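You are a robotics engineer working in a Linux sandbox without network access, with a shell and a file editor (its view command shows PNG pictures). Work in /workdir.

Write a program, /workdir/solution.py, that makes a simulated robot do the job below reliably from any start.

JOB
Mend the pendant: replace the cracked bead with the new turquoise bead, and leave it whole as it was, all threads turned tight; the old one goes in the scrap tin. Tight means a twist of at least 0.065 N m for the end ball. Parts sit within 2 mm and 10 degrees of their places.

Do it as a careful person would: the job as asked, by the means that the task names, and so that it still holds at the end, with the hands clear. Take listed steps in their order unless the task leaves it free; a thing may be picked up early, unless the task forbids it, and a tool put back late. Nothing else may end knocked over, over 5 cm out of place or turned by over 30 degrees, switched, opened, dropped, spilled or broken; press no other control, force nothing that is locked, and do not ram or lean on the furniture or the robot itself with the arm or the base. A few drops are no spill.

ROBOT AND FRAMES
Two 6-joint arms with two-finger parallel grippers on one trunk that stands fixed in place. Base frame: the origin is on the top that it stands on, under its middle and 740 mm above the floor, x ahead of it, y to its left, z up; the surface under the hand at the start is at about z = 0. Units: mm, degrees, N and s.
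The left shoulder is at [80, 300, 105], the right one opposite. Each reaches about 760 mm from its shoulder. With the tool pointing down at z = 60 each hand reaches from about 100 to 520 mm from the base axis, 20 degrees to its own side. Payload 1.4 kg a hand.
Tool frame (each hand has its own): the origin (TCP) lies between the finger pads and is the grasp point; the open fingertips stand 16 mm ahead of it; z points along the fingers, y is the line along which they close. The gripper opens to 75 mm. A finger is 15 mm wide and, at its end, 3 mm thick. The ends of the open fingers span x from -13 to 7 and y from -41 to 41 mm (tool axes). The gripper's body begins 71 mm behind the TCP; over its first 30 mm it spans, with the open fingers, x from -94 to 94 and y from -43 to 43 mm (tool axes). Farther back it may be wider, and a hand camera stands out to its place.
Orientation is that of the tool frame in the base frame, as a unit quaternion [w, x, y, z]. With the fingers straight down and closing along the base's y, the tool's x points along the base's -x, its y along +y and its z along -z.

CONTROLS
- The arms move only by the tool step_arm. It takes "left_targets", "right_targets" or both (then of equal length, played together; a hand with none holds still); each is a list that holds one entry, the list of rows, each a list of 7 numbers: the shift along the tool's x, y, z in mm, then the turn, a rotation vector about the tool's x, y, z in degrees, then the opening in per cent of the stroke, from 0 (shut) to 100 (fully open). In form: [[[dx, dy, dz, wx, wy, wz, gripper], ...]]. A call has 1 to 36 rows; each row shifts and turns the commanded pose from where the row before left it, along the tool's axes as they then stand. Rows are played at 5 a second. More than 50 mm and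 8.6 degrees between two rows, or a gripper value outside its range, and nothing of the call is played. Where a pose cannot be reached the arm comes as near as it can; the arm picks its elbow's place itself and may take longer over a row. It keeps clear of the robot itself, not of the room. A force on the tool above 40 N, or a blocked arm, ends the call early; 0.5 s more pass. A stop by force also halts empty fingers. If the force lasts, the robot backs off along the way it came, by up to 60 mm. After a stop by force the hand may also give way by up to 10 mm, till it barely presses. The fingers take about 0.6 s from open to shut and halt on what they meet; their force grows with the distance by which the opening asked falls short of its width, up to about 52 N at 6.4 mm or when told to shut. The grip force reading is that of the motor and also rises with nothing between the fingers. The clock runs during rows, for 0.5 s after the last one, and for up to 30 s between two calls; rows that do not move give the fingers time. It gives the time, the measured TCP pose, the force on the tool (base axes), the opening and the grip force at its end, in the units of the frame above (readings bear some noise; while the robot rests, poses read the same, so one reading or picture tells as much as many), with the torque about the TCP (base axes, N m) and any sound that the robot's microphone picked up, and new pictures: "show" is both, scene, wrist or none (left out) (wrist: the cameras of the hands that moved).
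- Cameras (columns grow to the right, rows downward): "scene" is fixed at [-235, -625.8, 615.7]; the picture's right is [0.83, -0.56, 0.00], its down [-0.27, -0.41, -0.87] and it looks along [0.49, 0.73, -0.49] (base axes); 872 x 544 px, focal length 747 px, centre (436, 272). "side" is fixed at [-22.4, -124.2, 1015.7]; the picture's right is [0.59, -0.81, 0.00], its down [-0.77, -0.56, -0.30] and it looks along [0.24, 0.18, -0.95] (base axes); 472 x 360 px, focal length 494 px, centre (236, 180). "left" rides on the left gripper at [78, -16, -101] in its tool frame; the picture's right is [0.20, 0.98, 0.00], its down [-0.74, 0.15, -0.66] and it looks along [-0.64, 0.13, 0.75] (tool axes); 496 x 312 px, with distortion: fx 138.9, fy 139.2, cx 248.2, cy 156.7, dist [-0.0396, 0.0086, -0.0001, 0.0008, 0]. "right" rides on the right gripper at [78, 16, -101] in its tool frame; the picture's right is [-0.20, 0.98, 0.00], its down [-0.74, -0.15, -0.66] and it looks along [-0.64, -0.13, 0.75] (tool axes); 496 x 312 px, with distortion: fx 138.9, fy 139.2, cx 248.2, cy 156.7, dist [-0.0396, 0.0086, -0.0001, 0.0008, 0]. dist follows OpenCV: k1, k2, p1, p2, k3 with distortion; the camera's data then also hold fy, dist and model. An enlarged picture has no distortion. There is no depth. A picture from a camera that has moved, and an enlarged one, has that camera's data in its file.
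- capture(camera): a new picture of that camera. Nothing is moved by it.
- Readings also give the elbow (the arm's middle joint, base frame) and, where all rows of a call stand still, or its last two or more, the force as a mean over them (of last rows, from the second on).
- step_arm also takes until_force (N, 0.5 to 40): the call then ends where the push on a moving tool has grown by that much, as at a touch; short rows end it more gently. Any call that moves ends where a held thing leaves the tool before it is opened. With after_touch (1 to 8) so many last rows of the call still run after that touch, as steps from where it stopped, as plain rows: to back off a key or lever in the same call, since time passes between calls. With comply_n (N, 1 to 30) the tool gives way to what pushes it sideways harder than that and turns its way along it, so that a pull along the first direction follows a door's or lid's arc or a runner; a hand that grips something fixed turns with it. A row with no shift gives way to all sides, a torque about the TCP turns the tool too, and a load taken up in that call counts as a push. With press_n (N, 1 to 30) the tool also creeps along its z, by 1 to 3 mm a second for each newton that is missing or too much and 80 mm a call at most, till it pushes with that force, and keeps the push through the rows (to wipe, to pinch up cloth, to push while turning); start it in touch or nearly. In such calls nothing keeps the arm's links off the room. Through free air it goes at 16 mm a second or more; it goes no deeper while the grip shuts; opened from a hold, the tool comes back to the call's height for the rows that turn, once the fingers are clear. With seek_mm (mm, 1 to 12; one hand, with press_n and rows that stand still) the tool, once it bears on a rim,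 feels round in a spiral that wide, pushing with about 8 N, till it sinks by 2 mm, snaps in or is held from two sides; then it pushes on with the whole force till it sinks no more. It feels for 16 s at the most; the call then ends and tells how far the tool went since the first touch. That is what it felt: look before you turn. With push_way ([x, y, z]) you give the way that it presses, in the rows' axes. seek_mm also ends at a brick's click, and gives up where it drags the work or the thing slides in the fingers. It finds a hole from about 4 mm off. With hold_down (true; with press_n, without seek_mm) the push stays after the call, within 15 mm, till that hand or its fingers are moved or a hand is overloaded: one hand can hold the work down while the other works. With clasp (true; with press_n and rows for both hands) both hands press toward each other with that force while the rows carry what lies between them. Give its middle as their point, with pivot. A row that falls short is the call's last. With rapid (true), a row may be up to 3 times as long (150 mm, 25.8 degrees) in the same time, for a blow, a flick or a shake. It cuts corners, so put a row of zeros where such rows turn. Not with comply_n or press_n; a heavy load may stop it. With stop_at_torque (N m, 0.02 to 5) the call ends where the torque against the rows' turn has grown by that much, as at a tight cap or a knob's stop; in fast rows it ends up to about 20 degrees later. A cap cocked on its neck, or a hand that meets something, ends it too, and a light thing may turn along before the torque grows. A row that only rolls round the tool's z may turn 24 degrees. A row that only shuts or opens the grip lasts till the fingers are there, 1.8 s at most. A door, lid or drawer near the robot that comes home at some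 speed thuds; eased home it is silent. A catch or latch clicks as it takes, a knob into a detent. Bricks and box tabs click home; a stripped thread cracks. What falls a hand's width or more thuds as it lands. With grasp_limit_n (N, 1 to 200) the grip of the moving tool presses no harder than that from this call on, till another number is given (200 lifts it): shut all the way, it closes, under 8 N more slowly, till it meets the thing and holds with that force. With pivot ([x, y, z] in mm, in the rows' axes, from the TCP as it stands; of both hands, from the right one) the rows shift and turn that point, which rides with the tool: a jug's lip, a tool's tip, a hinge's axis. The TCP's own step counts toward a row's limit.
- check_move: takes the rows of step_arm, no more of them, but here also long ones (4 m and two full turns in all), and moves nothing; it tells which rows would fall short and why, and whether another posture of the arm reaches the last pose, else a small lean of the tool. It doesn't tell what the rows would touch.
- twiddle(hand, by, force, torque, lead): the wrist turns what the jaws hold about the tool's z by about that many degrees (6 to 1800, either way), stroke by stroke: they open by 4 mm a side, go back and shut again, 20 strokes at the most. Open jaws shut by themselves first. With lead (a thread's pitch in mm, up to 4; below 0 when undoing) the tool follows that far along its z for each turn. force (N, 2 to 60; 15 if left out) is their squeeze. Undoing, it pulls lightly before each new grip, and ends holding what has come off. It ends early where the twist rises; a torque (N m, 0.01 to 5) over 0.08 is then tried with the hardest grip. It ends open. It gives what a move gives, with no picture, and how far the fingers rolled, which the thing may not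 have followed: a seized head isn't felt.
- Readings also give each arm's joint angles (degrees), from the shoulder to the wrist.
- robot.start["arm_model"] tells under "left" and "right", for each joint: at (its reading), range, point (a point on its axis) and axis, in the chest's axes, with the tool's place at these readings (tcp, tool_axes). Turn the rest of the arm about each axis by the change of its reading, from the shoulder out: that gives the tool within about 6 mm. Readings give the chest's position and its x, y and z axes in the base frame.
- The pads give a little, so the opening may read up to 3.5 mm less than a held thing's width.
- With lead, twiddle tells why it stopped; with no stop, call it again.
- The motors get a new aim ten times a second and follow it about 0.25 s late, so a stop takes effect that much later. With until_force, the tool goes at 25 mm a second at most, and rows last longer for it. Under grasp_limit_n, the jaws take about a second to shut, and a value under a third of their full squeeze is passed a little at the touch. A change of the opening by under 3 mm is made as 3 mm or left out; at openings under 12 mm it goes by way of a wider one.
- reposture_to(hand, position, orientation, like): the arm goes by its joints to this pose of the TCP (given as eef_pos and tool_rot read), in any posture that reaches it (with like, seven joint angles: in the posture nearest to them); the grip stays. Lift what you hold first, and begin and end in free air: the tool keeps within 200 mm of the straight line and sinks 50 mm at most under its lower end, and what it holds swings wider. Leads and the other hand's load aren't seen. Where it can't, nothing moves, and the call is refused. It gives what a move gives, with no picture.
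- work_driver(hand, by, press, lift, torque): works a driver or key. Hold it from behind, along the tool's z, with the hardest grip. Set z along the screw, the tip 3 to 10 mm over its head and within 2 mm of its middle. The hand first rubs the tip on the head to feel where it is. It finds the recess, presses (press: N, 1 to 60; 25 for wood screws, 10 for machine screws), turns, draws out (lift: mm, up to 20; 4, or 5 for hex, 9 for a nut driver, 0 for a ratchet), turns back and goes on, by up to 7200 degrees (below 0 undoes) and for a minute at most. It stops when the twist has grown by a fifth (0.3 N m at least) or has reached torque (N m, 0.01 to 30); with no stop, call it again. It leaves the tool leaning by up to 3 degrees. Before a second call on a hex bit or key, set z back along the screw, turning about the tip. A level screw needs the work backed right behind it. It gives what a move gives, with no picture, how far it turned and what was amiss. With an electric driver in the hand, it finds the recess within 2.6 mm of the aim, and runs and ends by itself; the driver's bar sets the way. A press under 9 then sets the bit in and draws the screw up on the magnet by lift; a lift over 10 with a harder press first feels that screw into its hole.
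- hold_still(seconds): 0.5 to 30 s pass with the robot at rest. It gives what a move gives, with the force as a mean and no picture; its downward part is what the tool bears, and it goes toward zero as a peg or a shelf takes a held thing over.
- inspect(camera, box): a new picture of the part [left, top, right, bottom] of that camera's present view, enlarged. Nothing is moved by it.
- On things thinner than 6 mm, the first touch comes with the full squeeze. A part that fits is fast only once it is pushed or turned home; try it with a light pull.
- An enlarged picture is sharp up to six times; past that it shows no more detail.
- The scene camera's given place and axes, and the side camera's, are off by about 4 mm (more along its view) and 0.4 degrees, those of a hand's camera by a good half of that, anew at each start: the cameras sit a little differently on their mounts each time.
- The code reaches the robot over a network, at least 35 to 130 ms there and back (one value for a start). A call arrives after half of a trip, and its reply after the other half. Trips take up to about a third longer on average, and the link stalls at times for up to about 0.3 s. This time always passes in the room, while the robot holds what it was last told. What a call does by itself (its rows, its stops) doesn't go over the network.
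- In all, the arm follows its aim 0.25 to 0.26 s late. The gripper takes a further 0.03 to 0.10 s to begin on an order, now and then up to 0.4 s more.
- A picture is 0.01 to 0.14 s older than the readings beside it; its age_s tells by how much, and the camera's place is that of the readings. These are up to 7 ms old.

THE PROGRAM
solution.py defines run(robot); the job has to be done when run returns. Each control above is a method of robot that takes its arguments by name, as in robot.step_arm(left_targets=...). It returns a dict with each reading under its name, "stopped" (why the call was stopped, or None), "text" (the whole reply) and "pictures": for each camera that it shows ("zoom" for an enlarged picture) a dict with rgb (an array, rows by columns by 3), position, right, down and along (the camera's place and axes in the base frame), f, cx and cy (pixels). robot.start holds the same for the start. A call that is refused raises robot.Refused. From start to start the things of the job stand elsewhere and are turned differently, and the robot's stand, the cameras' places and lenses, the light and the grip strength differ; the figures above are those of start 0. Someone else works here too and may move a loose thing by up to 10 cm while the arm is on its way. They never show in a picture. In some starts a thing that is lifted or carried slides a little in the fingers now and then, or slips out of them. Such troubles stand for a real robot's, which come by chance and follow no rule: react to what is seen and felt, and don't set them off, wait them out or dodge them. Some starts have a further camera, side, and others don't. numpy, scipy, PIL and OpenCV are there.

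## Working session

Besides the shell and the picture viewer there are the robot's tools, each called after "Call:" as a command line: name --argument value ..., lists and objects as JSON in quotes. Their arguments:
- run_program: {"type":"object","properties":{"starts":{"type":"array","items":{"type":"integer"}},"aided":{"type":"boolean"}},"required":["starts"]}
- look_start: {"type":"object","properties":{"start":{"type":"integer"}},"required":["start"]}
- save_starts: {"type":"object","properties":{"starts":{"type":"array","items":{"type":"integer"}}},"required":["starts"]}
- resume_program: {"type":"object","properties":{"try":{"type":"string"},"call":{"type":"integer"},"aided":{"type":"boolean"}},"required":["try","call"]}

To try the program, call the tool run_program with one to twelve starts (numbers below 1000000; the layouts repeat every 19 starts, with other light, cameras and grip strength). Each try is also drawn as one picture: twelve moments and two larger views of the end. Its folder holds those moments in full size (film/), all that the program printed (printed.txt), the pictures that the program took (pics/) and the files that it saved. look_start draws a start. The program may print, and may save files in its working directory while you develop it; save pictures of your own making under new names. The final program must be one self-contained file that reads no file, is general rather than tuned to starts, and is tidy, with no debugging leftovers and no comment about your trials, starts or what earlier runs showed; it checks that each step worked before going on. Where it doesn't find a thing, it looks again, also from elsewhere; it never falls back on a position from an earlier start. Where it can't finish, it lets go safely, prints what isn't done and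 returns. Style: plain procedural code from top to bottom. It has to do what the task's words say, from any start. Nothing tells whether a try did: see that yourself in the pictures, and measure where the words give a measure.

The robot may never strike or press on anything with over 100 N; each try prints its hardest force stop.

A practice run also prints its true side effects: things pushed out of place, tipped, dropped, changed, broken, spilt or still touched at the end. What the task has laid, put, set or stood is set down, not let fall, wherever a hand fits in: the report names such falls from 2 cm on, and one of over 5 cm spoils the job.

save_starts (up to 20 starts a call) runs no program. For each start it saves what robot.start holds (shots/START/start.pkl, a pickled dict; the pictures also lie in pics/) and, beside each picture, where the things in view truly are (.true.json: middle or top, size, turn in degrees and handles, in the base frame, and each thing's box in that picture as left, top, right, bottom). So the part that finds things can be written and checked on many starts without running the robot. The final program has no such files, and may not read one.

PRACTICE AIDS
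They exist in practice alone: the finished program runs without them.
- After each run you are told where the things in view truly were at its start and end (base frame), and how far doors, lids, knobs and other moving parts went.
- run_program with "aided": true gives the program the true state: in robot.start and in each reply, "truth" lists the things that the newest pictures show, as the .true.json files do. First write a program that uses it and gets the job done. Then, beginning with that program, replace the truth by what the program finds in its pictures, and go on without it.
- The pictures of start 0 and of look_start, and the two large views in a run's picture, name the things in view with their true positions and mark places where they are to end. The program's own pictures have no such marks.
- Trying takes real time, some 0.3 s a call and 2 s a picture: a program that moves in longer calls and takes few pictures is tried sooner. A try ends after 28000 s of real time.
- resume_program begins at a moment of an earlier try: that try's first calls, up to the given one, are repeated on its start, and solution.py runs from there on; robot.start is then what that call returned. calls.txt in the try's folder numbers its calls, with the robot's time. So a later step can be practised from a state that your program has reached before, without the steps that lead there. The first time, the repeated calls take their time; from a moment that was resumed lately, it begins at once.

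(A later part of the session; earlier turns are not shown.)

Call:
run_program --starts '[39,40,43,45,47,48,49,50,51,53,57,80]' --aided true

```text
start 39: the program ran to its end; ended at 747 s after 518 calls; force stops 0; side effects: none; picture: runs/036_start39/film.png
truly, at the start (base frame, mm): pendant clamp middle [261.0, 102.0, 63.0], turned -82.0 degrees; onyx bead middle [261.0, 102.0, 66.0], turned -82.0 degrees; spacer bead middle [261.0, 102.0, 79.0], turned -82.0 degrees; turquoise bead middle [216.0, 189.0, 16.0], turned 40.0 degrees; amber bead middle [261.0, 102.0, 112.0], turned -82.0 degrees; end ball middle [261.0, 102.0, 126.0], turned -82.0 degrees; cracked bead middle [261.0, 102.0, 94.0], turned -82.0 degrees; scrap tin top [207.0, -84.0, 4.0], turned -97.0 degrees; bead tray middle [220.0, 240.0, 7.0], turned -90.0 degrees; leaflet middle [425.0, 145.0, 133.0], turned -93.0 degrees; scrap tin middle [207.0, -84.0, 9.0], turned -97.0 degrees
truly, at the end (base frame, mm): pendant clamp middle [261.0, 102.0, 63.0], turned -82.0 degrees; onyx bead middle [260.0, 102.0, 66.0], turned -82.0 degrees; spacer bead middle [260.0, 102.0, 79.0], turned -81.0 degrees; turquoise bead middle [260.0, 103.0, 94.0], turned 85.0 degrees; amber bead middle [261.0, 103.0, 112.0], turned -95.0 degrees; end ball middle [180.0, 80.0, 6.0], turned 142.0 degrees; cracked bead middle [210.0, -84.0, 14.0], turned -137.0 degrees; scrap tin top [207.0, -84.0, 4.0], turned -97.0 degrees; bead tray middle [220.0, 240.0, 7.0], turned -90.0 degrees; leaflet middle [425.0, 145.0, 133.0], turned -93.0 degrees; scrap tin middle [207.0, -84.0, 9.0], turned -97.0 degrees
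hold turquoise bead None [-1.89 -0.   12.03] was [-0.28  0.    9.75] size 12.03 y 12.04 21.8
pin turquoise bead [0, 0, 0] [-3.17  0.43 -0.11]
FAKE end ball [184.23  78.37   6.36] [125.22 118.59   6.36]
Setback: the end ball isn't where it was
613.2 28.8 [125.36 118.74  50.69] end b(180, 80, 6)y142t0
part end ball [183.85  77.84   0.  ] 0.58 [201.91  53.64 -36.42]
part end ball [ 83.72 200.84   0.  ] 0.51 None
part end ball [ 35.72 199.72   0.  ] 0.5 None
part end ball [164.35 214.72   0.  ] 0.43 None
part end ball [215.72 306.59   0.  ] 0.54 None
part end ball [162.47 274.34   0.  ] 0.54 None
part end ball [222.47 169.34   0.  ] 0.57 None
part end ball [231.47 138.97   0.  ] 0.57 None
part end ball [166.22 215.84   0.  ] 0.55 None
part end ball [164.72 264.59   0.  ] 0.56 None
part end ball [169.22 172.72   0.  ] 0.54 None
Setback: the end ball isn't where it was
659.8 29.5 [184.19  79.86  51.04] end b(180, 80, 6)y142t0
part end ball [236.5   58.46   0.  ] 0.48 None
part end ball [193.38 169.46   0.  ] 0.44 None
part end ball [169.   174.34   0.  ] 0.44 None
part end ball [315.25 -47.29   0.  ] 0.52 None
part end ball [166.38 241.46   0.  ] 0.5 None
Setback: the end ball isn't where it was
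687.8 27.5 [186.12  77.76  51.72] end b(180, 80, 6)y142t0
Setback: the end ball isn't where it was
707.4 27.5 [184.39  77.35  49.92] end b(180, 80, 6)y142t0
part end ball [236.36  61.5    0.  ] 0.47 None
part end ball [193.24 170.63   0.  ] 0.46 None
part end ball [168.49 173.63   0.  ] 0.44 None
part end ball [166.24 238.88   0.  ] 0.51 None
part end ball [315.49 -48.37   0.  ] 0.48 None
Setback: the end ball isn't where it was
735.8 28.4 [183.25  77.77  52.1 ] end b(180, 80, 6)y142t0
Not done: screw on the end ball

start 40: the program ran to its end; ended at 1065 s after 801 calls; force stops 0; side effects: none; picture: runs/036_start40/film.png
truly, at the start (base frame, mm): pendant clamp middle [144.0, 61.0, 63.0], turned -111.0 degrees; onyx bead middle [144.0, 61.0, 66.0], turned -111.0 degrees; spacer bead middle [144.0, 61.0, 79.0], turned -111.0 degrees; turquoise bead middle [242.0, 165.0, 16.0], turned -121.0 degrees; amber bead middle [144.0, 61.0, 112.0], turned -111.0 degrees; end ball middle [144.0, 61.0, 126.0], turned -111.0 degrees; cracked bead middle [144.0, 61.0, 94.0], turned -111.0 degrees; scrap tin top [283.0, -64.0, 4.0], turned -179.0 degrees; bead tray middle [270.0, 190.0, 7.0], turned -90.0 degrees; scrap tin middle [283.0, -64.0, 9.0], turned -179.0 degrees; leaflet middle [513.0, -74.0, 133.0], turned -106.0 degrees
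truly, at the end (base frame, mm): pendant clamp middle [144.0, 62.0, 63.0], turned -112.0 degrees; onyx bead middle [144.0, 62.0, 65.0], turned -112.0 degrees; spacer bead middle [144.0, 62.0, 79.0], turned -113.0 degrees; turquoise bead middle [143.0, 62.0, 94.0], turned 163.0 degrees; amber bead middle [143.0, 62.0, 112.0], turned -109.0 degrees; end ball middle [144.0, 62.0, 126.0], turned -150.0 degrees; cracked bead middle [282.0, -62.0, 14.0], turned -127.0 degrees; scrap tin top [283.0, -63.0, 4.0], turned -179.0 degrees; bead tray middle [270.0, 190.0, 7.0], turned -90.0 degrees; scrap tin middle [283.0, -63.0, 9.0], turned -179.0 degrees
FAKE end ball [229.31  67.44   1.6 ] [310.1   67.94   1.6 ]
Setback: the end ball isn't where it was
605.6 27.4 [307.5   66.    47.65] end b(241, 62, 6)y-166t0
pin end ball [0, 0, 0] [ 0.   -0.19  3.34]
The pendant is mended; the twist read at the end ball was 0.12 N m.

start 43: the program ran to its end; ended at 1027 s after 780 calls; force stops 0; side effects: none; picture: runs/036_start43/film.png
truly, at the start (base frame, mm): pendant clamp middle [151.0, 97.0, 63.0], turned -101.0 degrees; onyx bead middle [151.0, 97.0, 66.0], turned -101.0 degrees; spacer bead middle [151.0, 97.0, 79.0], turned -101.0 degrees; turquoise bead middle [211.0, 240.0, 16.0], turned -111.0 degrees; amber bead middle [151.0, 97.0, 112.0], turned -101.0 degrees; end ball middle [151.0, 97.0, 126.0], turned -101.0 degrees; cracked bead middle [151.0, 97.0, 94.0], turned -101.0 degrees; scrap tin top [174.0, -64.0, 4.0], turned -107.0 degrees; leaflet middle [404.0, 185.0, 133.0], turned -90.0 degrees; bead tray middle [206.0, 252.0, 7.0], turned -83.0 degrees; scrap tin middle [174.0, -64.0, 9.0], turned -107.0 degrees
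truly, at the end (base frame, mm): pendant clamp middle [151.0, 97.0, 63.0], turned -101.0 degrees; onyx bead middle [151.0, 97.0, 65.0], turned -102.0 degrees; spacer bead middle [151.0, 97.0, 79.0], turned -103.0 degrees; turquoise bead middle [151.0, 98.0, 94.0], turned -104.0 degrees; amber bead middle [151.0, 97.0, 112.0], turned -147.0 degrees; end ball middle [151.0, 97.0, 126.0], turned -158.0 degrees; cracked bead middle [176.0, -64.0, 14.0], turned -138.0 degrees; scrap tin top [174.0, -64.0, 4.0], turned -107.0 degrees; bead tray middle [206.0, 252.0, 7.0], turned -83.0 degrees; leaflet middle [404.0, 185.0, 133.0], turned -90.0 degrees; scrap tin middle [174.0, -64.0, 9.0], turned -107.0 degrees
Setback: the amber bead isn't where it was
501.5 32.2 [227.08  18.43  51.09] amber(273, -61, 8)y-137t0
part amber bead [269.73 -60.3    0.  ] 0.51 [271.71 -63.99   2.88]
FAKE end ball [227.43  49.46   3.72] [222.5  140.6    3.72]
Setback: the end ball isn't where it was
585.8 27.8 [221.54 140.05  49.16] end b(231, 51, 6)y170t0
pin end ball [0, 0, 0] [0.37 0.56 2.87]
The pendant is mended; the twist read at the end ball was 0.12 N m.

start 45: the program ran to its end; ended at 1087 s after 793 calls; force stops 0; side effects: none; picture: runs/036_start45/film.png
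truly, at the start (base frame, mm): pendant clamp middle [251.0, 89.0, 63.0], turned -110.0 degrees; onyx bead middle [251.0, 89.0, 66.0], turned -110.0 degrees; spacer bead middle [251.0, 89.0, 79.0], turned -110.0 degrees; turquoise bead middle [252.0, 246.0, 16.0], turned -22.0 degrees; amber bead middle [251.0, 89.0, 112.0], turned -110.0 degrees; end ball middle [251.0, 89.0, 126.0], turned -110.0 degrees; cracked bead middle [251.0, 89.0, 94.0], turned -110.0 degrees; scrap tin top [241.0, -67.0, 4.0], turned -94.0 degrees; bead tray middle [254.0, 244.0, 7.0], turned -74.0 degrees; leaflet middle [492.0, 111.0, 133.0], turned -79.0 degrees; scrap tin middle [241.0, -67.0, 9.0], turned -94.0 degrees
truly, at the end (base frame, mm): pendant clamp middle [251.0, 89.0, 63.0], turned -110.0 degrees; onyx bead middle [251.0, 89.0, 65.0], turned -111.0 degrees; spacer bead middle [251.0, 89.0, 79.0], turned -112.0 degrees; turquoise bead middle [251.0, 89.0, 94.0], turned -88.0 degrees; amber bead middle [251.0, 89.0, 112.0], turned -114.0 degrees; end ball middle [251.0, 89.0, 126.0], turned -130.0 degrees; cracked bead middle [241.0, -66.0, 14.0], turned -156.0 degrees; scrap tin top [241.0, -67.0, 4.0], turned -94.0 degrees; bead tray middle [254.0, 244.0, 7.0], turned -74.0 degrees; scrap tin middle [241.0, -67.0, 9.0], turned -94.0 degrees; leaflet middle [492.0, 111.0, 133.0], turned -79.0 degrees
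FAKE amber bead [167.87 123.    11.09] [167.95  39.04  11.09]
Setback: the amber bead isn't where it was
535.7 33.0 [166.08  37.98  52.77] amber(173, 125, 8)y151t0
FAKE end ball [317.46  31.26   4.21] [325.99 124.83   4.21]
Setback: the end ball isn't where it was
622.7 27.8 [326.66 123.56  52.07] end b(323, 35, 6)y166t0
pin end ball [0, 0, 0] [-0.03 -0.6   3.32]
The pendant is mended; the twist read at the end ball was 0.14 N m.

start 47: the program ran to its end; ended at 1125 s after 811 calls; force stops 0; side effects: none; picture: runs/036_start47/film.png
truly, at the start (base frame, mm): pendant clamp middle [109.0, 38.0, 63.0], turned -76.0 degrees; onyx bead middle [109.0, 38.0, 66.0], turned -76.0 degrees; spacer bead middle [109.0, 38.0, 79.0], turned -76.0 degrees; turquoise bead middle [216.0, 139.0, 16.0], turned 29.0 degrees; amber bead middle [109.0, 38.0, 112.0], turned -76.0 degrees; end ball middle [109.0, 38.0, 126.0], turned -76.0 degrees; cracked bead middle [109.0, 38.0, 94.0], turned -76.0 degrees; scrap tin top [212.0, -123.0, 4.0], turned -98.0 degrees; scrap tin middle [212.0, -123.0, 9.0], turned -98.0 degrees; bead tray middle [189.0, 189.0, 7.0], turned -91.0 degrees; leaflet middle [471.0, -80.0, 133.0], turned -89.0 degrees
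truly, at the end (base frame, mm): pendant clamp middle [109.0, 39.0, 63.0], turned -76.0 degrees; onyx bead middle [109.0, 39.0, 65.0], turned -77.0 degrees; spacer bead middle [109.0, 39.0, 79.0], turned -78.0 degrees; turquoise bead middle [109.0, 39.0, 94.0], turned 38.0 degrees; amber bead middle [109.0, 38.0, 112.0], turned -58.0 degrees; end ball middle [109.0, 39.0, 126.0], turned -113.0 degrees; cracked bead middle [213.0, -121.0, 14.0], turned -9.0 degrees; scrap tin top [211.0, -123.0, 4.0], turned -98.0 degrees; bead tray middle [189.0, 189.0, 7.0], turned -91.0 degrees; scrap tin middle [211.0, -123.0, 9.0], turned -98.0 degrees; leaflet middle [471.0, -80.0, 133.0], turned -89.0 degrees
Setback: the amber bead isn't where it was
556.9 32.5 [229.6  -13.1   51.56] amber(294, -55, 8)y-49t0
part amber bead [315.41 -48.14   0.  ] 0.53 [323.77 -57.66  -1.51]
FAKE end ball [228.28  49.18   2.59] [238.44  -7.18   2.59]
Setback: the end ball isn't where it was
665.1 29.0 [240.33  -7.56  48.27] end b(205, 52, 6)y-116t0
pin end ball [0, 0, 0] [ 0.33 -1.01  2.65]
The pendant is mended; the twist read at the end ball was 0.14 N m.

start 48: the program ran to its end; ended at 1073 s after 772 calls; force stops 0; side effects: none; picture: runs/036_start48/film.png
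truly, at the start (base frame, mm): pendant clamp middle [81.0, -119.0, 63.0], turned -86.0 degrees; onyx bead middle [81.0, -119.0, 66.0], turned -86.0 degrees; spacer bead middle [81.0, -119.0, 79.0], turned -86.0 degrees; turquoise bead middle [190.0, 90.0, 16.0], turned 164.0 degrees; amber bead middle [81.0, -119.0, 112.0], turned -86.0 degrees; end ball middle [81.0, -119.0, 126.0], turned -86.0 degrees; cracked bead middle [81.0, -119.0, 94.0], turned -86.0 degrees; scrap tin top [254.0, -228.0, 4.0], turned -71.0 degrees; scrap tin middle [254.0, -228.0, 9.0], turned -71.0 degrees; leaflet middle [447.0, -184.0, 133.0], turned -88.0 degrees; bead tray middle [212.0, 78.0, 7.0], turned -106.0 degrees
truly, at the end (base frame, mm): pendant clamp middle [80.0, -119.0, 63.0], turned -85.0 degrees; onyx bead middle [80.0, -118.0, 65.0], turned -86.0 degrees; spacer bead middle [80.0, -118.0, 79.0], turned -87.0 degrees; turquoise bead middle [80.0, -118.0, 94.0], turned -110.0 degrees; amber bead middle [80.0, -118.0, 112.0], turned -87.0 degrees; end ball middle [80.0, -119.0, 126.0], turned -128.0 degrees; cracked bead middle [249.0, -231.0, 14.0], turned -134.0 degrees; scrap tin top [254.0, -228.0, 4.0], turned -71.0 degrees; scrap tin middle [254.0, -228.0, 9.0], turned -71.0 degrees; bead tray middle [212.0, 78.0, 7.0], turned -106.0 degrees; leaflet middle [447.0, -184.0, 133.0], turned -88.0 degrees
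FAKE turquoise bead [185.11  97.57  15.5 ] [240.33 101.17  15.5 ]
Setback: the turquoise bead isn't where it was
466.0 36.5 [239.44 104.2   56.  ] turqu(190, 90, 16)y164t0
FAKE amber bead [198.23 -78.5    5.64] [151.58  -1.15   5.64]
Setback: the amber bead isn't where it was
561.4 32.2 [149.61  -3.98  50.73] amber(208, -82, 8)y-97t0
FAKE end ball [ 166.83 -125.92    2.08] [208.91 -69.81   2.08]
Setback: the end ball isn't where it was
637.0 27.7 [209.78 -69.59  48.55] end b(177, -130, 6)y166t0
pin end ball [0, 0, 0] [ 0.88 -0.05  2.18]
The pendant is mended; the twist read at the end ball was 0.13 N m.

start 49: the program ran to its end; ended at 1121 s after 836 calls; force stops 0; side effects: none; picture: runs/036_start49/film.png
truly, at the start (base frame, mm): pendant clamp middle [214.0, 25.0, 63.0], turned -109.0 degrees; onyx bead middle [214.0, 25.0, 66.0], turned -109.0 degrees; spacer bead middle [214.0, 25.0, 79.0], turned -109.0 degrees; turquoise bead middle [245.0, 187.0, 16.0], turned -65.0 degrees; amber bead middle [214.0, 25.0, 112.0], turned -109.0 degrees; end ball middle [214.0, 25.0, 126.0], turned -109.0 degrees; cracked bead middle [214.0, 25.0, 94.0], turned -109.0 degrees; scrap tin top [307.0, -135.0, 4.0], turned -76.0 degrees; bead tray middle [275.0, 200.0, 7.0], turned -109.0 degrees; scrap tin middle [307.0, -135.0, 9.0], turned -76.0 degrees; leaflet middle [524.0, -67.0, 133.0], turned -81.0 degrees
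truly, at the end (base frame, mm): pendant clamp middle [215.0, 25.0, 63.0], turned -111.0 degrees; onyx bead middle [215.0, 25.0, 65.0], turned -112.0 degrees; spacer bead middle [215.0, 25.0, 79.0], turned -112.0 degrees; turquoise bead middle [214.0, 25.0, 94.0], turned -113.0 degrees; amber bead middle [215.0, 25.0, 112.0], turned 29.0 degrees; end ball middle [215.0, 25.0, 126.0], turned -84.0 degrees; cracked bead middle [311.0, -142.0, 14.0], turned -99.0 degrees; scrap tin top [307.0, -135.0, 4.0], turned -76.0 degrees; bead tray middle [275.0, 200.0, 7.0], turned -109.0 degrees; scrap tin middle [307.0, -135.0, 9.0], turned -76.0 degrees; leaflet middle [524.0, -67.0, 133.0], turned -81.0 degrees
FAKE turquoise bead [241.54 184.41  15.5 ] [287.03 217.74  15.5 ]
Setback: the turquoise bead isn't where it was
474.0 37.1 [285.52 218.62  58.22] turqu(245, 187, 16)y-65t0
FAKE amber bead [300.88  62.8    5.88] [346.37  96.14   5.88]
Setback: the amber bead isn't where it was
553.4 32.5 [350.78  95.67  52.39] amber(306, 68, 8)y14t0
part amber bead [302.62  66.64   0.  ] 0.57 [303.04  65.09   4.92]
FAKE end ball [303.86  17.47   3.26] [294.43  76.24   3.26]
Setback: the end ball isn't where it was
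642.1 27.6 [290.5   74.04  29.  ] end b(375, -52, 6)y-167t0
part end ball [198.82  72.75   0.  ] 0.55 None
part end ball [251.7   55.12   0.  ] 0.54 None
part end ball [241.2  134.62   0.  ] 0.54 None
part end ball [206.32 149.62   0.  ] 0.53 None
part end ball [272.7  268.12   0.  ] 0.55 None
part end ball [227.7  142.87   0.  ] 0.52 None
part end ball [322.2  175.12   0.  ] 0.57 None
part end ball [329.32 184.87   0.  ] 0.54 None
part end ball [247.95 133.87   0.  ] 0.51 None
part end ball [314.32 144.75   0.  ] 0.51 None
part end ball [371.7  -51.38   0.  ] 0.54 [374.41 -60.09  -3.31]
pin end ball [0, 0, 0] [ 0.45 -0.61  2.86]
The pendant is mended; the twist read at the end ball was 0.18 N m.

start 50: the program ran to its end; ended at 1181 s after 847 calls; force stops 0; side effects: none; picture: runs/036_start50/film.png
truly, at the start (base frame, mm): pendant clamp middle [260.0, 36.0, 63.0], turned -97.0 degrees; onyx bead middle [260.0, 36.0, 66.0], turned -97.0 degrees; spacer bead middle [260.0, 36.0, 79.0], turned -97.0 degrees; turquoise bead middle [238.0, 196.0, 16.0], turned 6.0 degrees; amber bead middle [260.0, 36.0, 112.0], turned -97.0 degrees; end ball middle [260.0, 36.0, 126.0], turned -97.0 degrees; cracked bead middle [260.0, 36.0, 94.0], turned -97.0 degrees; scrap tin top [268.0, -123.0, 4.0], turned -102.0 degrees; bead tray middle [232.0, 195.0, 7.0], turned -102.0 degrees; scrap tin middle [268.0, -123.0, 9.0], turned -102.0 degrees; leaflet middle [502.0, 30.0, 133.0], turned -74.0 degrees
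truly, at the end (base frame, mm): pendant clamp middle [260.0, 36.0, 63.0], turned -97.0 degrees; onyx bead middle [260.0, 36.0, 65.0], turned -98.0 degrees; spacer bead middle [260.0, 36.0, 79.0], turned -99.0 degrees; turquoise bead middle [260.0, 36.0, 94.0], turned -43.0 degrees; amber bead middle [260.0, 36.0, 112.0], turned -108.0 degrees; end ball middle [260.0, 36.0, 126.0], turned -96.0 degrees; cracked bead middle [269.0, -121.0, 14.0], turned 148.0 degrees; scrap tin top [268.0, -123.0, 4.0], turned -102.0 degrees; bead tray middle [232.0, 195.0, 7.0], turned -102.0 degrees; scrap tin middle [268.0, -123.0, 9.0], turned -102.0 degrees; leaflet middle [502.0, 30.0, 133.0], turned -74.0 degrees
FAKE amber bead [332.52 -11.72   5.83] [326.78  45.74   5.83]
Setback: the amber bead isn't where it was
585.4 32.7 [328.15  46.11  49.08] amber(339, -8, 8)y-129t0
part amber bead [334.03  -8.51   0.  ] 0.56 [336.95 -12.46   2.75]
FAKE end ball [170.77  61.64   8.03] [110.15  31.37   8.03]
Setback: the end ball isn't where it was
677.9 27.8 [108.99  30.84  50.65] end b(176, 68, 6)y146t0
pin end ball [0, 0, 0] [-0.66 -1.24  3.32]
The pendant is mended; the twist read at the end ball was 0.12 N m.

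start 51: the program ran to its end; ended at 1151 s after 824 calls; force stops 0; side effects: none; picture: runs/036_start51/film.png
truly, at the start (base frame, mm): pendant clamp middle [146.0, 58.0, 63.0], turned -69.0 degrees; onyx bead middle [146.0, 58.0, 66.0], turned -69.0 degrees; spacer bead middle [146.0, 58.0, 79.0], turned -69.0 degrees; turquoise bead middle [276.0, 240.0, 16.0], turned 34.0 degrees; amber bead middle [146.0, 58.0, 112.0], turned -69.0 degrees; end ball middle [146.0, 58.0, 126.0], turned -69.0 degrees; cracked bead middle [146.0, 58.0, 94.0], turned -69.0 degrees; scrap tin top [285.0, -42.0, 4.0], turned -87.0 degrees; bead tray middle [252.0, 261.0, 7.0], turned -102.0 degrees; leaflet middle [465.0, 126.0, 133.0], turned -93.0 degrees; scrap tin middle [285.0, -42.0, 9.0], turned -87.0 degrees
truly, at the end (base frame, mm): pendant clamp middle [146.0, 58.0, 63.0], turned -69.0 degrees; onyx bead middle [146.0, 58.0, 65.0], turned -70.0 degrees; spacer bead middle [146.0, 58.0, 79.0], turned -71.0 degrees; turquoise bead middle [146.0, 58.0, 94.0], turned -24.0 degrees; amber bead middle [146.0, 58.0, 112.0], turned -75.0 degrees; end ball middle [146.0, 58.0, 126.0], turned -117.0 degrees; cracked bead middle [283.0, -41.0, 14.0], turned -85.0 degrees; scrap tin top [285.0, -42.0, 4.0], turned -87.0 degrees; bead tray middle [252.0, 261.0, 7.0], turned -102.0 degrees; scrap tin middle [285.0, -42.0, 9.0], turned -87.0 degrees; leaflet middle [465.0, 126.0, 133.0], turned -93.0 degrees
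FAKE turquoise bead [269.14 235.38  15.5 ] [238.28 287.53  15.5 ]
Setback: the turquoise bead isn't where it was
478.6 37.4 [237.33 287.74  58.58] turqu(276, 240, 16)y34t0
FAKE amber bead [212.92 122.97   6.54] [155.15 146.91   6.54]
Setback: the amber bead isn't where it was
572.8 32.5 [155.07 147.11  48.23] amber(221, 130, 8)y-61t0
FAKE end ball [227.05  64.15   2.39] [301.73  64.67   2.39]
Setback: the end ball isn't where it was
666.0 28.2 [302.86  64.1   48.75] end b(235, 72, 6)y-129t0
pin end ball [0, 0, 0] [0.33 0.06 3.52]
The pendant is mended; the twist read at the end ball was 0.14 N m.

start 53: the program ran to its end; ended at 1099 s after 820 calls; force stops 0; side effects: none; picture: runs/036_start53/film.png
truly, at the start (base frame, mm): pendant clamp middle [131.0, 69.0, 63.0], turned -64.0 degrees; onyx bead middle [131.0, 69.0, 66.0], turned -64.0 degrees; spacer bead middle [131.0, 69.0, 79.0], turned -64.0 degrees; turquoise bead middle [238.0, 322.0, 16.0], turned -5.0 degrees; amber bead middle [131.0, 69.0, 112.0], turned -64.0 degrees; end ball middle [131.0, 69.0, 126.0], turned -64.0 degrees; cracked bead middle [131.0, 69.0, 94.0], turned -64.0 degrees; scrap tin top [264.0, -9.0, 4.0], turned -73.0 degrees; bead tray middle [239.0, 277.0, 7.0], turned -104.0 degrees; leaflet middle [480.0, 51.0, 133.0], turned -85.0 degrees; scrap tin middle [264.0, -9.0, 9.0], turned -73.0 degrees
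truly, at the end (base frame, mm): pendant clamp middle [131.0, 69.0, 63.0], turned -64.0 degrees; onyx bead middle [131.0, 69.0, 65.0], turned -65.0 degrees; spacer bead middle [131.0, 69.0, 79.0], turned -66.0 degrees; turquoise bead middle [131.0, 69.0, 94.0], turned -115.0 degrees; amber bead middle [131.0, 69.0, 112.0], turned -82.0 degrees; end ball middle [131.0, 69.0, 126.0], turned -114.0 degrees; cracked bead middle [266.0, -6.0, 14.0], turned -61.0 degrees; scrap tin top [264.0, -9.0, 4.0], turned -73.0 degrees; bead tray middle [239.0, 277.0, 7.0], turned -104.0 degrees; scrap tin middle [264.0, -9.0, 9.0], turned -73.0 degrees; leaflet middle [480.0, 51.0, 133.0], turned -85.0 degrees
FAKE turquoise bead [229.2  328.64  15.5 ] [235.42 268.31  15.5 ]
Setback: the turquoise bead isn't where it was
444.1 36.6 [234.68 269.61  59.25] turqu(222, 254, 16)y-1t0
pin turquoise bead [0, 0, 0] [-1.07 -0.5  -1.16]
FAKE amber bead [183.49 153.98   7.1 ] [278.76 171.42   7.1 ]
Setback: the amber bead isn't where it was
547.0 32.1 [278.1  170.14  50.05] amber(195, 149, 8)y-39t0
part amber bead [184.76 156.17   0.  ] 0.51 [185.84 158.83  27.9 ]
FAKE end ball [212.48  95.2    6.21] [198.54 159.34   6.21]
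Setback: the end ball isn't where it was
633.8 27.6 [197.3  158.46  52.79] end b(226, 91, 6)y-122t0
part end ball [ 80.92 101.71   0.  ] 0.58 None
part end ball [ 75.29 208.96   0.  ] 0.56 None
part end ball [212.54 101.71   0.  ] 0.53 [230.38  77.44 -36.4 ]
pin end ball [0, 0, 0] [ 0.26 -0.32  3.98]
The pendant is mended; the twist read at the end ball was 0.16 N m.

start 57: the program ran to its end; ended at 1060 s after 797 calls; force stops 0; side effects: none; picture: runs/036_start57/film.png
truly, at the start (base frame, mm): pendant clamp middle [116.0, 39.0, 63.0], turned -113.0 degrees; onyx bead middle [116.0, 39.0, 66.0], turned -113.0 degrees; spacer bead middle [116.0, 39.0, 79.0], turned -113.0 degrees; turquoise bead middle [262.0, 144.0, 16.0], turned 157.0 degrees; amber bead middle [116.0, 39.0, 112.0], turned -113.0 degrees; end ball middle [116.0, 39.0, 126.0], turned -113.0 degrees; cracked bead middle [116.0, 39.0, 94.0], turned -113.0 degrees; scrap tin top [285.0, -114.0, 4.0], turned -109.0 degrees; bead tray middle [255.0, 193.0, 7.0], turned -90.0 degrees; scrap tin middle [285.0, -114.0, 9.0], turned -109.0 degrees; leaflet middle [517.0, -8.0, 133.0], turned -95.0 degrees
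truly, at the end (base frame, mm): pendant clamp middle [116.0, 39.0, 63.0], turned -113.0 degrees; onyx bead middle [116.0, 39.0, 65.0], turned -113.0 degrees; spacer bead middle [116.0, 39.0, 79.0], turned -114.0 degrees; turquoise bead middle [116.0, 39.0, 94.0], turned 166.0 degrees; amber bead middle [116.0, 39.0, 112.0], turned -116.0 degrees; end ball middle [116.0, 39.0, 126.0], turned -158.0 degrees; cracked bead middle [283.0, -115.0, 14.0], turned 9.0 degrees; scrap tin top [285.0, -115.0, 4.0], turned -109.0 degrees; bead tray middle [255.0, 194.0, 7.0], turned -90.0 degrees; scrap tin middle [285.0, -115.0, 9.0], turned -109.0 degrees; leaflet middle [517.0, -8.0, 133.0], turned -95.0 degrees
FAKE end ball [225.74  51.05   0.5 ] [276.23  85.11   0.5 ]
Setback: the end ball isn't where it was
610.0 27.4 [275.82  84.19  45.8 ] end b(215, 57, 6)y-167t0
pin end ball [0, 0, 0] [-0.52 -0.39  3.04]
The pendant is mended; the twist read at the end ball was 0.15 N m.

start 80: the program ran to its end; ended at 1116 s after 833 calls; force stops 0; side effects: none; picture: runs/036_start80/film.png
truly, at the start (base frame, mm): pendant clamp middle [435.0, 160.0, 63.0], turned 141.0 degrees; onyx bead middle [435.0, 160.0, 66.0], turned 141.0 degrees; spacer bead middle [435.0, 160.0, 79.0], turned 141.0 degrees; turquoise bead middle [582.0, 50.0, 16.0], turned -84.0 degrees; amber bead middle [435.0, 160.0, 112.0], turned 141.0 degrees; end ball middle [435.0, 160.0, 126.0], turned 141.0 degrees; cracked bead middle [435.0, 160.0, 94.0], turned 141.0 degrees; scrap tin top [292.0, 59.0, 4.0], turned 152.0 degrees; leaflet middle [345.0, -162.0, 133.0], turned -177.0 degrees; scrap tin middle [292.0, 59.0, 9.0], turned 152.0 degrees; bead tray middle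 [587.0, 48.0, 7.0], turned -171.0 degrees
truly, at the end (base frame, mm): pendant clamp middle [434.0, 159.0, 63.0], turned 141.0 degrees; onyx bead middle [435.0, 160.0, 65.0], turned 140.0 degrees; spacer bead middle [435.0, 160.0, 79.0], turned 140.0 degrees; turquoise bead middle [435.0, 159.0, 94.0], turned -95.0 degrees; amber bead middle [435.0, 159.0, 112.0], turned 155.0 degrees; end ball middle [434.0, 159.0, 126.0], turned 82.0 degrees; cracked bead middle [290.0, 60.0, 14.0], turned 138.0 degrees; scrap tin top [292.0, 59.0, 4.0], turned 152.0 degrees; leaflet middle [345.0, -162.0, 133.0], turned -177.0 degrees; scrap tin middle [292.0, 59.0, 9.0], turned 152.0 degrees; bead tray middle [588.0, 48.0, 7.0], turned -171.0 degrees
pin turquoise bead [0, 0, 0] [-3.08 -2.42 -0.63]
FAKE amber bead [316.67 151.89   7.75] [266.17 207.41   7.75]
Setback: the amber bead isn't where it was
547.5 33.0 [265.48 205.81  49.58] amber(323, 154, 8)y111t0
part amber bead [315.79 153.91   0.  ] 0.34 [316.32 153.03   9.43]
FAKE end ball [345.42 225.75   7.17] [343.02 297.25   7.17]
Setback: the end ball isn't where it was
634.1 27.3 [340.83 294.91  52.93] end b(351, 227, 6)y115t0
pin end ball [0, 0, 0] [ 0.73 -0.19  2.71]
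The pendant is mended; the twist read at the end ball was 0.13 N m.
```

```bash
cd /workdir; grep -n "ballfit\|^## " runs/036_start39/moves.txt | awk -F: '$1>0' | tail -150 | grep -v "settled\|check_move\|search" | cut -c1-150 | head -120; cat hm.py
```

```text
550:## down cracked bead [-1.26  0.75  1.81]
558:## tray [226.75 239.5   90.  ] 0.78
560:## part turquoise bead [223.62 189.38   0.  ] 0.78 [220.52 189.49  19.21]
596:## floor 8.14 6.0
599:## by size turquoise bead [ 0.38 -2.63 -1.16]
619:## take turquoise bead 52.5 32.5 2.49 [220.31 193.09  17.64]
622:## hold fit True
623:## hold turquoise bead None [-1.89 -0.   12.03] was [-0.28  0.    9.75] size 12.03 y 12.04 21.8
629:## hold fit True
630:## hold turquoise bead None [-2.02  0.28 12.03] was [-1.89 -0.   12.03] size 13.2 y 9.89 21.8
667:## pin turquoise bead [0, 0, 0] [-3.17  0.43 -0.11]
668:## hold fit True
669:## hold turquoise bead 134.5 [-4.25  0.43 15.56] was [-2.02  0.28 12.03] size 13.21 y 12.18 21.8
728:## pin turquoise bead [0, 0, 0] [3.28 0.5  8.83]
754:## seat turquoise bead [ 1.33 -0.81 -0.76]
806:## floor 0.99 1.3
809:## by size amber bead [ 0.75 -1.   -1.81]
833:## take amber bead 0.0 0.0 14.31 [199.43  17.47   8.99]
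836:## hold fit True
837:## hold amber bead None [0.72 0.   8.09] was [ 1.85 -0.    7.72] size 8.68 y 8.09 17.8
843:## hold fit True
844:## hold amber bead None [ 0.39 -0.03  8.09] was [0.72 0.   8.09] size 6.97 y 8.36 17.8
888:## pin amber bead [0, 0, 0] [-0.6   0.06  7.15]
917:## seat amber bead [ 0.23  0.05 -0.86]
922:## FAKE end ball [184.23  78.37   6.36] [125.22 118.59   6.36]
928:   ballfit 50 m0.23 t0.00 s0.09 n115 
929:## 613.2 28.8 [125.36 118.74  50.69] end b(180, 80, 6)y142t0
939:## tray [226.47 236.09  91.25] 0.75
941:   ballfit 51 m0.68 t0.46 s0.47 n120 
942:## part end ball [183.85  77.84   0.  ] 0.58 [201.91  53.64 -36.42]
944:   ballfit 52 m0.42 t0.82 s0.07 n120 
945:## part end ball [ 83.72 200.84   0.  ] 0.51 None
947:   ballfit 53 m0.38 t0.97 s0.01 n120 
948:## part end ball [ 35.72 199.72   0.  ] 0.5 None
950:   ballfit 54 m0.43 t0.00 s0.10 n120 
951:## part end ball [164.35 214.72   0.  ] 0.43 None
953:   ballfit 55 m0.43 t0.00 s0.07 n120 
954:## part end ball [215.72 306.59   0.  ] 0.54 None
956:   ballfit 56 m0.35 t0.00 s0.06 n120 
957:## part end ball [162.47 274.34   0.  ] 0.54 None
961:## tray [230.22 228.59   2.5 ] 0.62
963:   ballfit 57 m0.93 t0.29 s0.44 n120 
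964:## part end ball [183.85  81.22   0.  ] 0.76 [184.79  68.9  -12.94]
966:   ballfit 58 m0.49 t0.00 s0.05 n120 
967:## part end ball [222.47 169.34   0.  ] 0.57 None
969:   ballfit 59 m0.53 t1.00 s0.07 n120 
970:## part end ball [231.47 138.97   0.  ] 0.57 None
972:   ballfit 60 m0.43 t0.00 s0.03 n120 
973:## part end ball [166.22 215.84   0.  ] 0.55 None
975:   ballfit 61 m0.31 t0.00 s0.10 n120 
976:## part end ball [164.72 264.59   0.  ] 0.56 None
978:   ballfit 62 m0.63 t0.00 s0.12 n120 
979:## part end ball [169.22 172.72   0.  ] 0.54 None
985:## tray [227.72 241.09  90.  ] 0.63
987:   ballfit 63 m0.73 t0.45 s0.45 n120 
988:## part end ball [183.85  78.59   0.  ] 0.69 [199.66  75.26 -21.33]
996:   ballfit 64 m0.84 t0.31 s0.15 n120 
997:## 659.8 29.5 [184.19  79.86  51.04] end b(180, 80, 6)y142t0
1007:## tray [225.38 236.96  88.75] 0.72
1009:   ballfit 65 m0.90 t0.34 s0.41 n120 
1010:## part end ball [183.63  78.34   0.  ] 0.65 [189.67  72.63 -11.1 ]
1012:   ballfit 66 m0.54 t0.85 s0.09 n120 
1013:## part end ball [236.5   58.46   0.  ] 0.48 None
1015:   ballfit 67 m0.42 t0.00 s0.09 n120 
1016:## part end ball [193.38 169.46   0.  ] 0.44 None
1018:   ballfit 68 m0.62 t0.00 s0.15 n120 
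1019:## part end ball [169.   174.34   0.  ] 0.44 None
1021:   ballfit 69 m0.94 t0.28 s0.02 n34 
1022:## part end ball [315.25 -47.29   0.  ] 0.52 None
1024:   ballfit 70 m0.33 t0.00 s0.16 n51 
1025:## part end ball [166.38 241.46   0.  ] 0.5 None
1029:## tray [232.88 228.21   2.5 ] 0.65
1031:   ballfit 71 m0.92 t0.41 s0.20 n120 
1032:## part end ball [185.13  77.59   0.  ] 0.68 [179.6   67.85 -25.9 ]
1038:   ballfit 72 m0.93 t0.31 s0.16 n120 
1039:## 687.8 27.5 [186.12  77.76  51.72] end b(180, 80, 6)y142t0
1049:## tray [224.41 237.77  91.25] 0.74
1051:   ballfit 73 m0.72 t0.48 s0.42 n120 
1052:## part end ball [183.16  79.64   0.  ] 0.64 [198.37  60.1  -50.85]
1058:   ballfit 74 m0.82 t0.31 s0.16 n120 
1059:## 707.4 27.5 [184.39  77.35  49.92] end b(180, 80, 6)y142t0
1069:## tray [223.99 235.88  90.  ] 0.74
1071:   ballfit 75 m0.82 t0.34 s0.41 n120 
1072:## part end ball [183.11  79.88   0.  ] 0.67 [191.22  69.79 -20.18]
1074:   ballfit 76 m0.38 t0.85 s0.23 n120 
1075:## part end ball [236.36  61.5    0.  ] 0.47 None
1077:   ballfit 77 m0.39 t0.00 s0.11 n120 
1078:## part end ball [193.24 170.63   0.  ] 0.46 None
1080:   ballfit 78 m0.62 t0.00 s0.12 n120 
1081:## part end ball [168.49 173.63   0.  ] 0.44 None
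1083:   ballfit 79 m0.33 t0.00 s0.15 n51 
1084:## part end ball [166.24 238.88   0.  ] 0.51 None
1086:## part end ball [315.49 -48.37   0.  ] 0.48 None
1090:## tray [222.74 237.13  92.5 ] 0.64
1092:   ballfit 80 m0.80 t0.35 s0.19 n120 
1093:## part end ball [184.61  75.38   0.  ] 0.66 [179.39  69.73 -19.18]
1099:   ballfit 81 m0.87 t0.31 s0.15 n120 
1100:## 735.8 28.4 [183.25  77.77  52.1 ] end b(180, 80, 6)y142t0
import sys,cv2,numpy as np
fs=[f'runs/{a.split(":")[0]}/fit{int(n):03d}.png' for a in sys.argv[2:] for n in a.split(':')[1].split(',')]
ims=[cv2.imread(f) for f in fs]; c=int(sys.argv[1])
while len(ims)%c: ims.append(ims[0]*0)
cv2.imwrite('tmp/a.png',np.vstack([np.hstack(ims[i:i+c]) for i in range(0,len(ims),c)]))
```

```bash
cd /workdir && python hm.py 3 036_start39:51,57,64,71,72,74,62,68,76 && cat runs/03[3456]_*/moves.txt | grep ballfit | grep -v held | awk '{m=substr($3,2)+0; s=substr($5,2)+0; if (m>0.7) print s, m, $4, $6}' | sort -n | head -40
```

```text
0.02 0.94 t0.28 n34
0.1 0.72 t1.00 n100
0.15 0.84 t0.31 n120
0.15 0.87 t0.31 n120
0.16 0.82 t0.31 n120
0.16 0.93 t0.31 n120
0.18 0.89 t0.65 n120
0.19 0.8 t0.35 n120
0.19 0.82 t0.77 n120
0.2 0.92 t0.41 n120
0.21 0.78 t0.64 n120
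0.21 0.91 t0.98 n120
0.21 0.93 t0.27 n120
0.25 0.92 t0.61 n120
0.26 0.98 t0.43 n120
0.26 0.98 t0.69 n120
0.27 0.85 t0.57 n120
0.27 0.97 t0.52 n120
0.28 0.92 t0.78 n120
0.3 0.94 t0.47 n120
0.31 0.82 t0.58 n120
0.31 0.85 t0.27 n94
0.31 0.9 t0.52 n120
0.31 0.9 t0.78 n120
0.31 0.92 t0.62 n120
0.31 0.94 t0.50 n120
0.31 0.98 t0.46 n120
0.32 0.82 t0.48 n120
0.32 0.89 t0.68 n120
0.32 0.92 t0.38 n120
0.32 0.94 t0.59 n120
0.32 0.97 t0.29 n120
0.32 0.97 t0.29 n120
0.32 0.98 t0.74 n120
0.32 1 t0.26 n120
0.33 0.85 t0.58 n120
0.33 0.88 t0.28 n120
0.33 0.9 t0.60 n120
0.33 0.94 t1.00 n120
0.34 0.78 t0.24 n120
```

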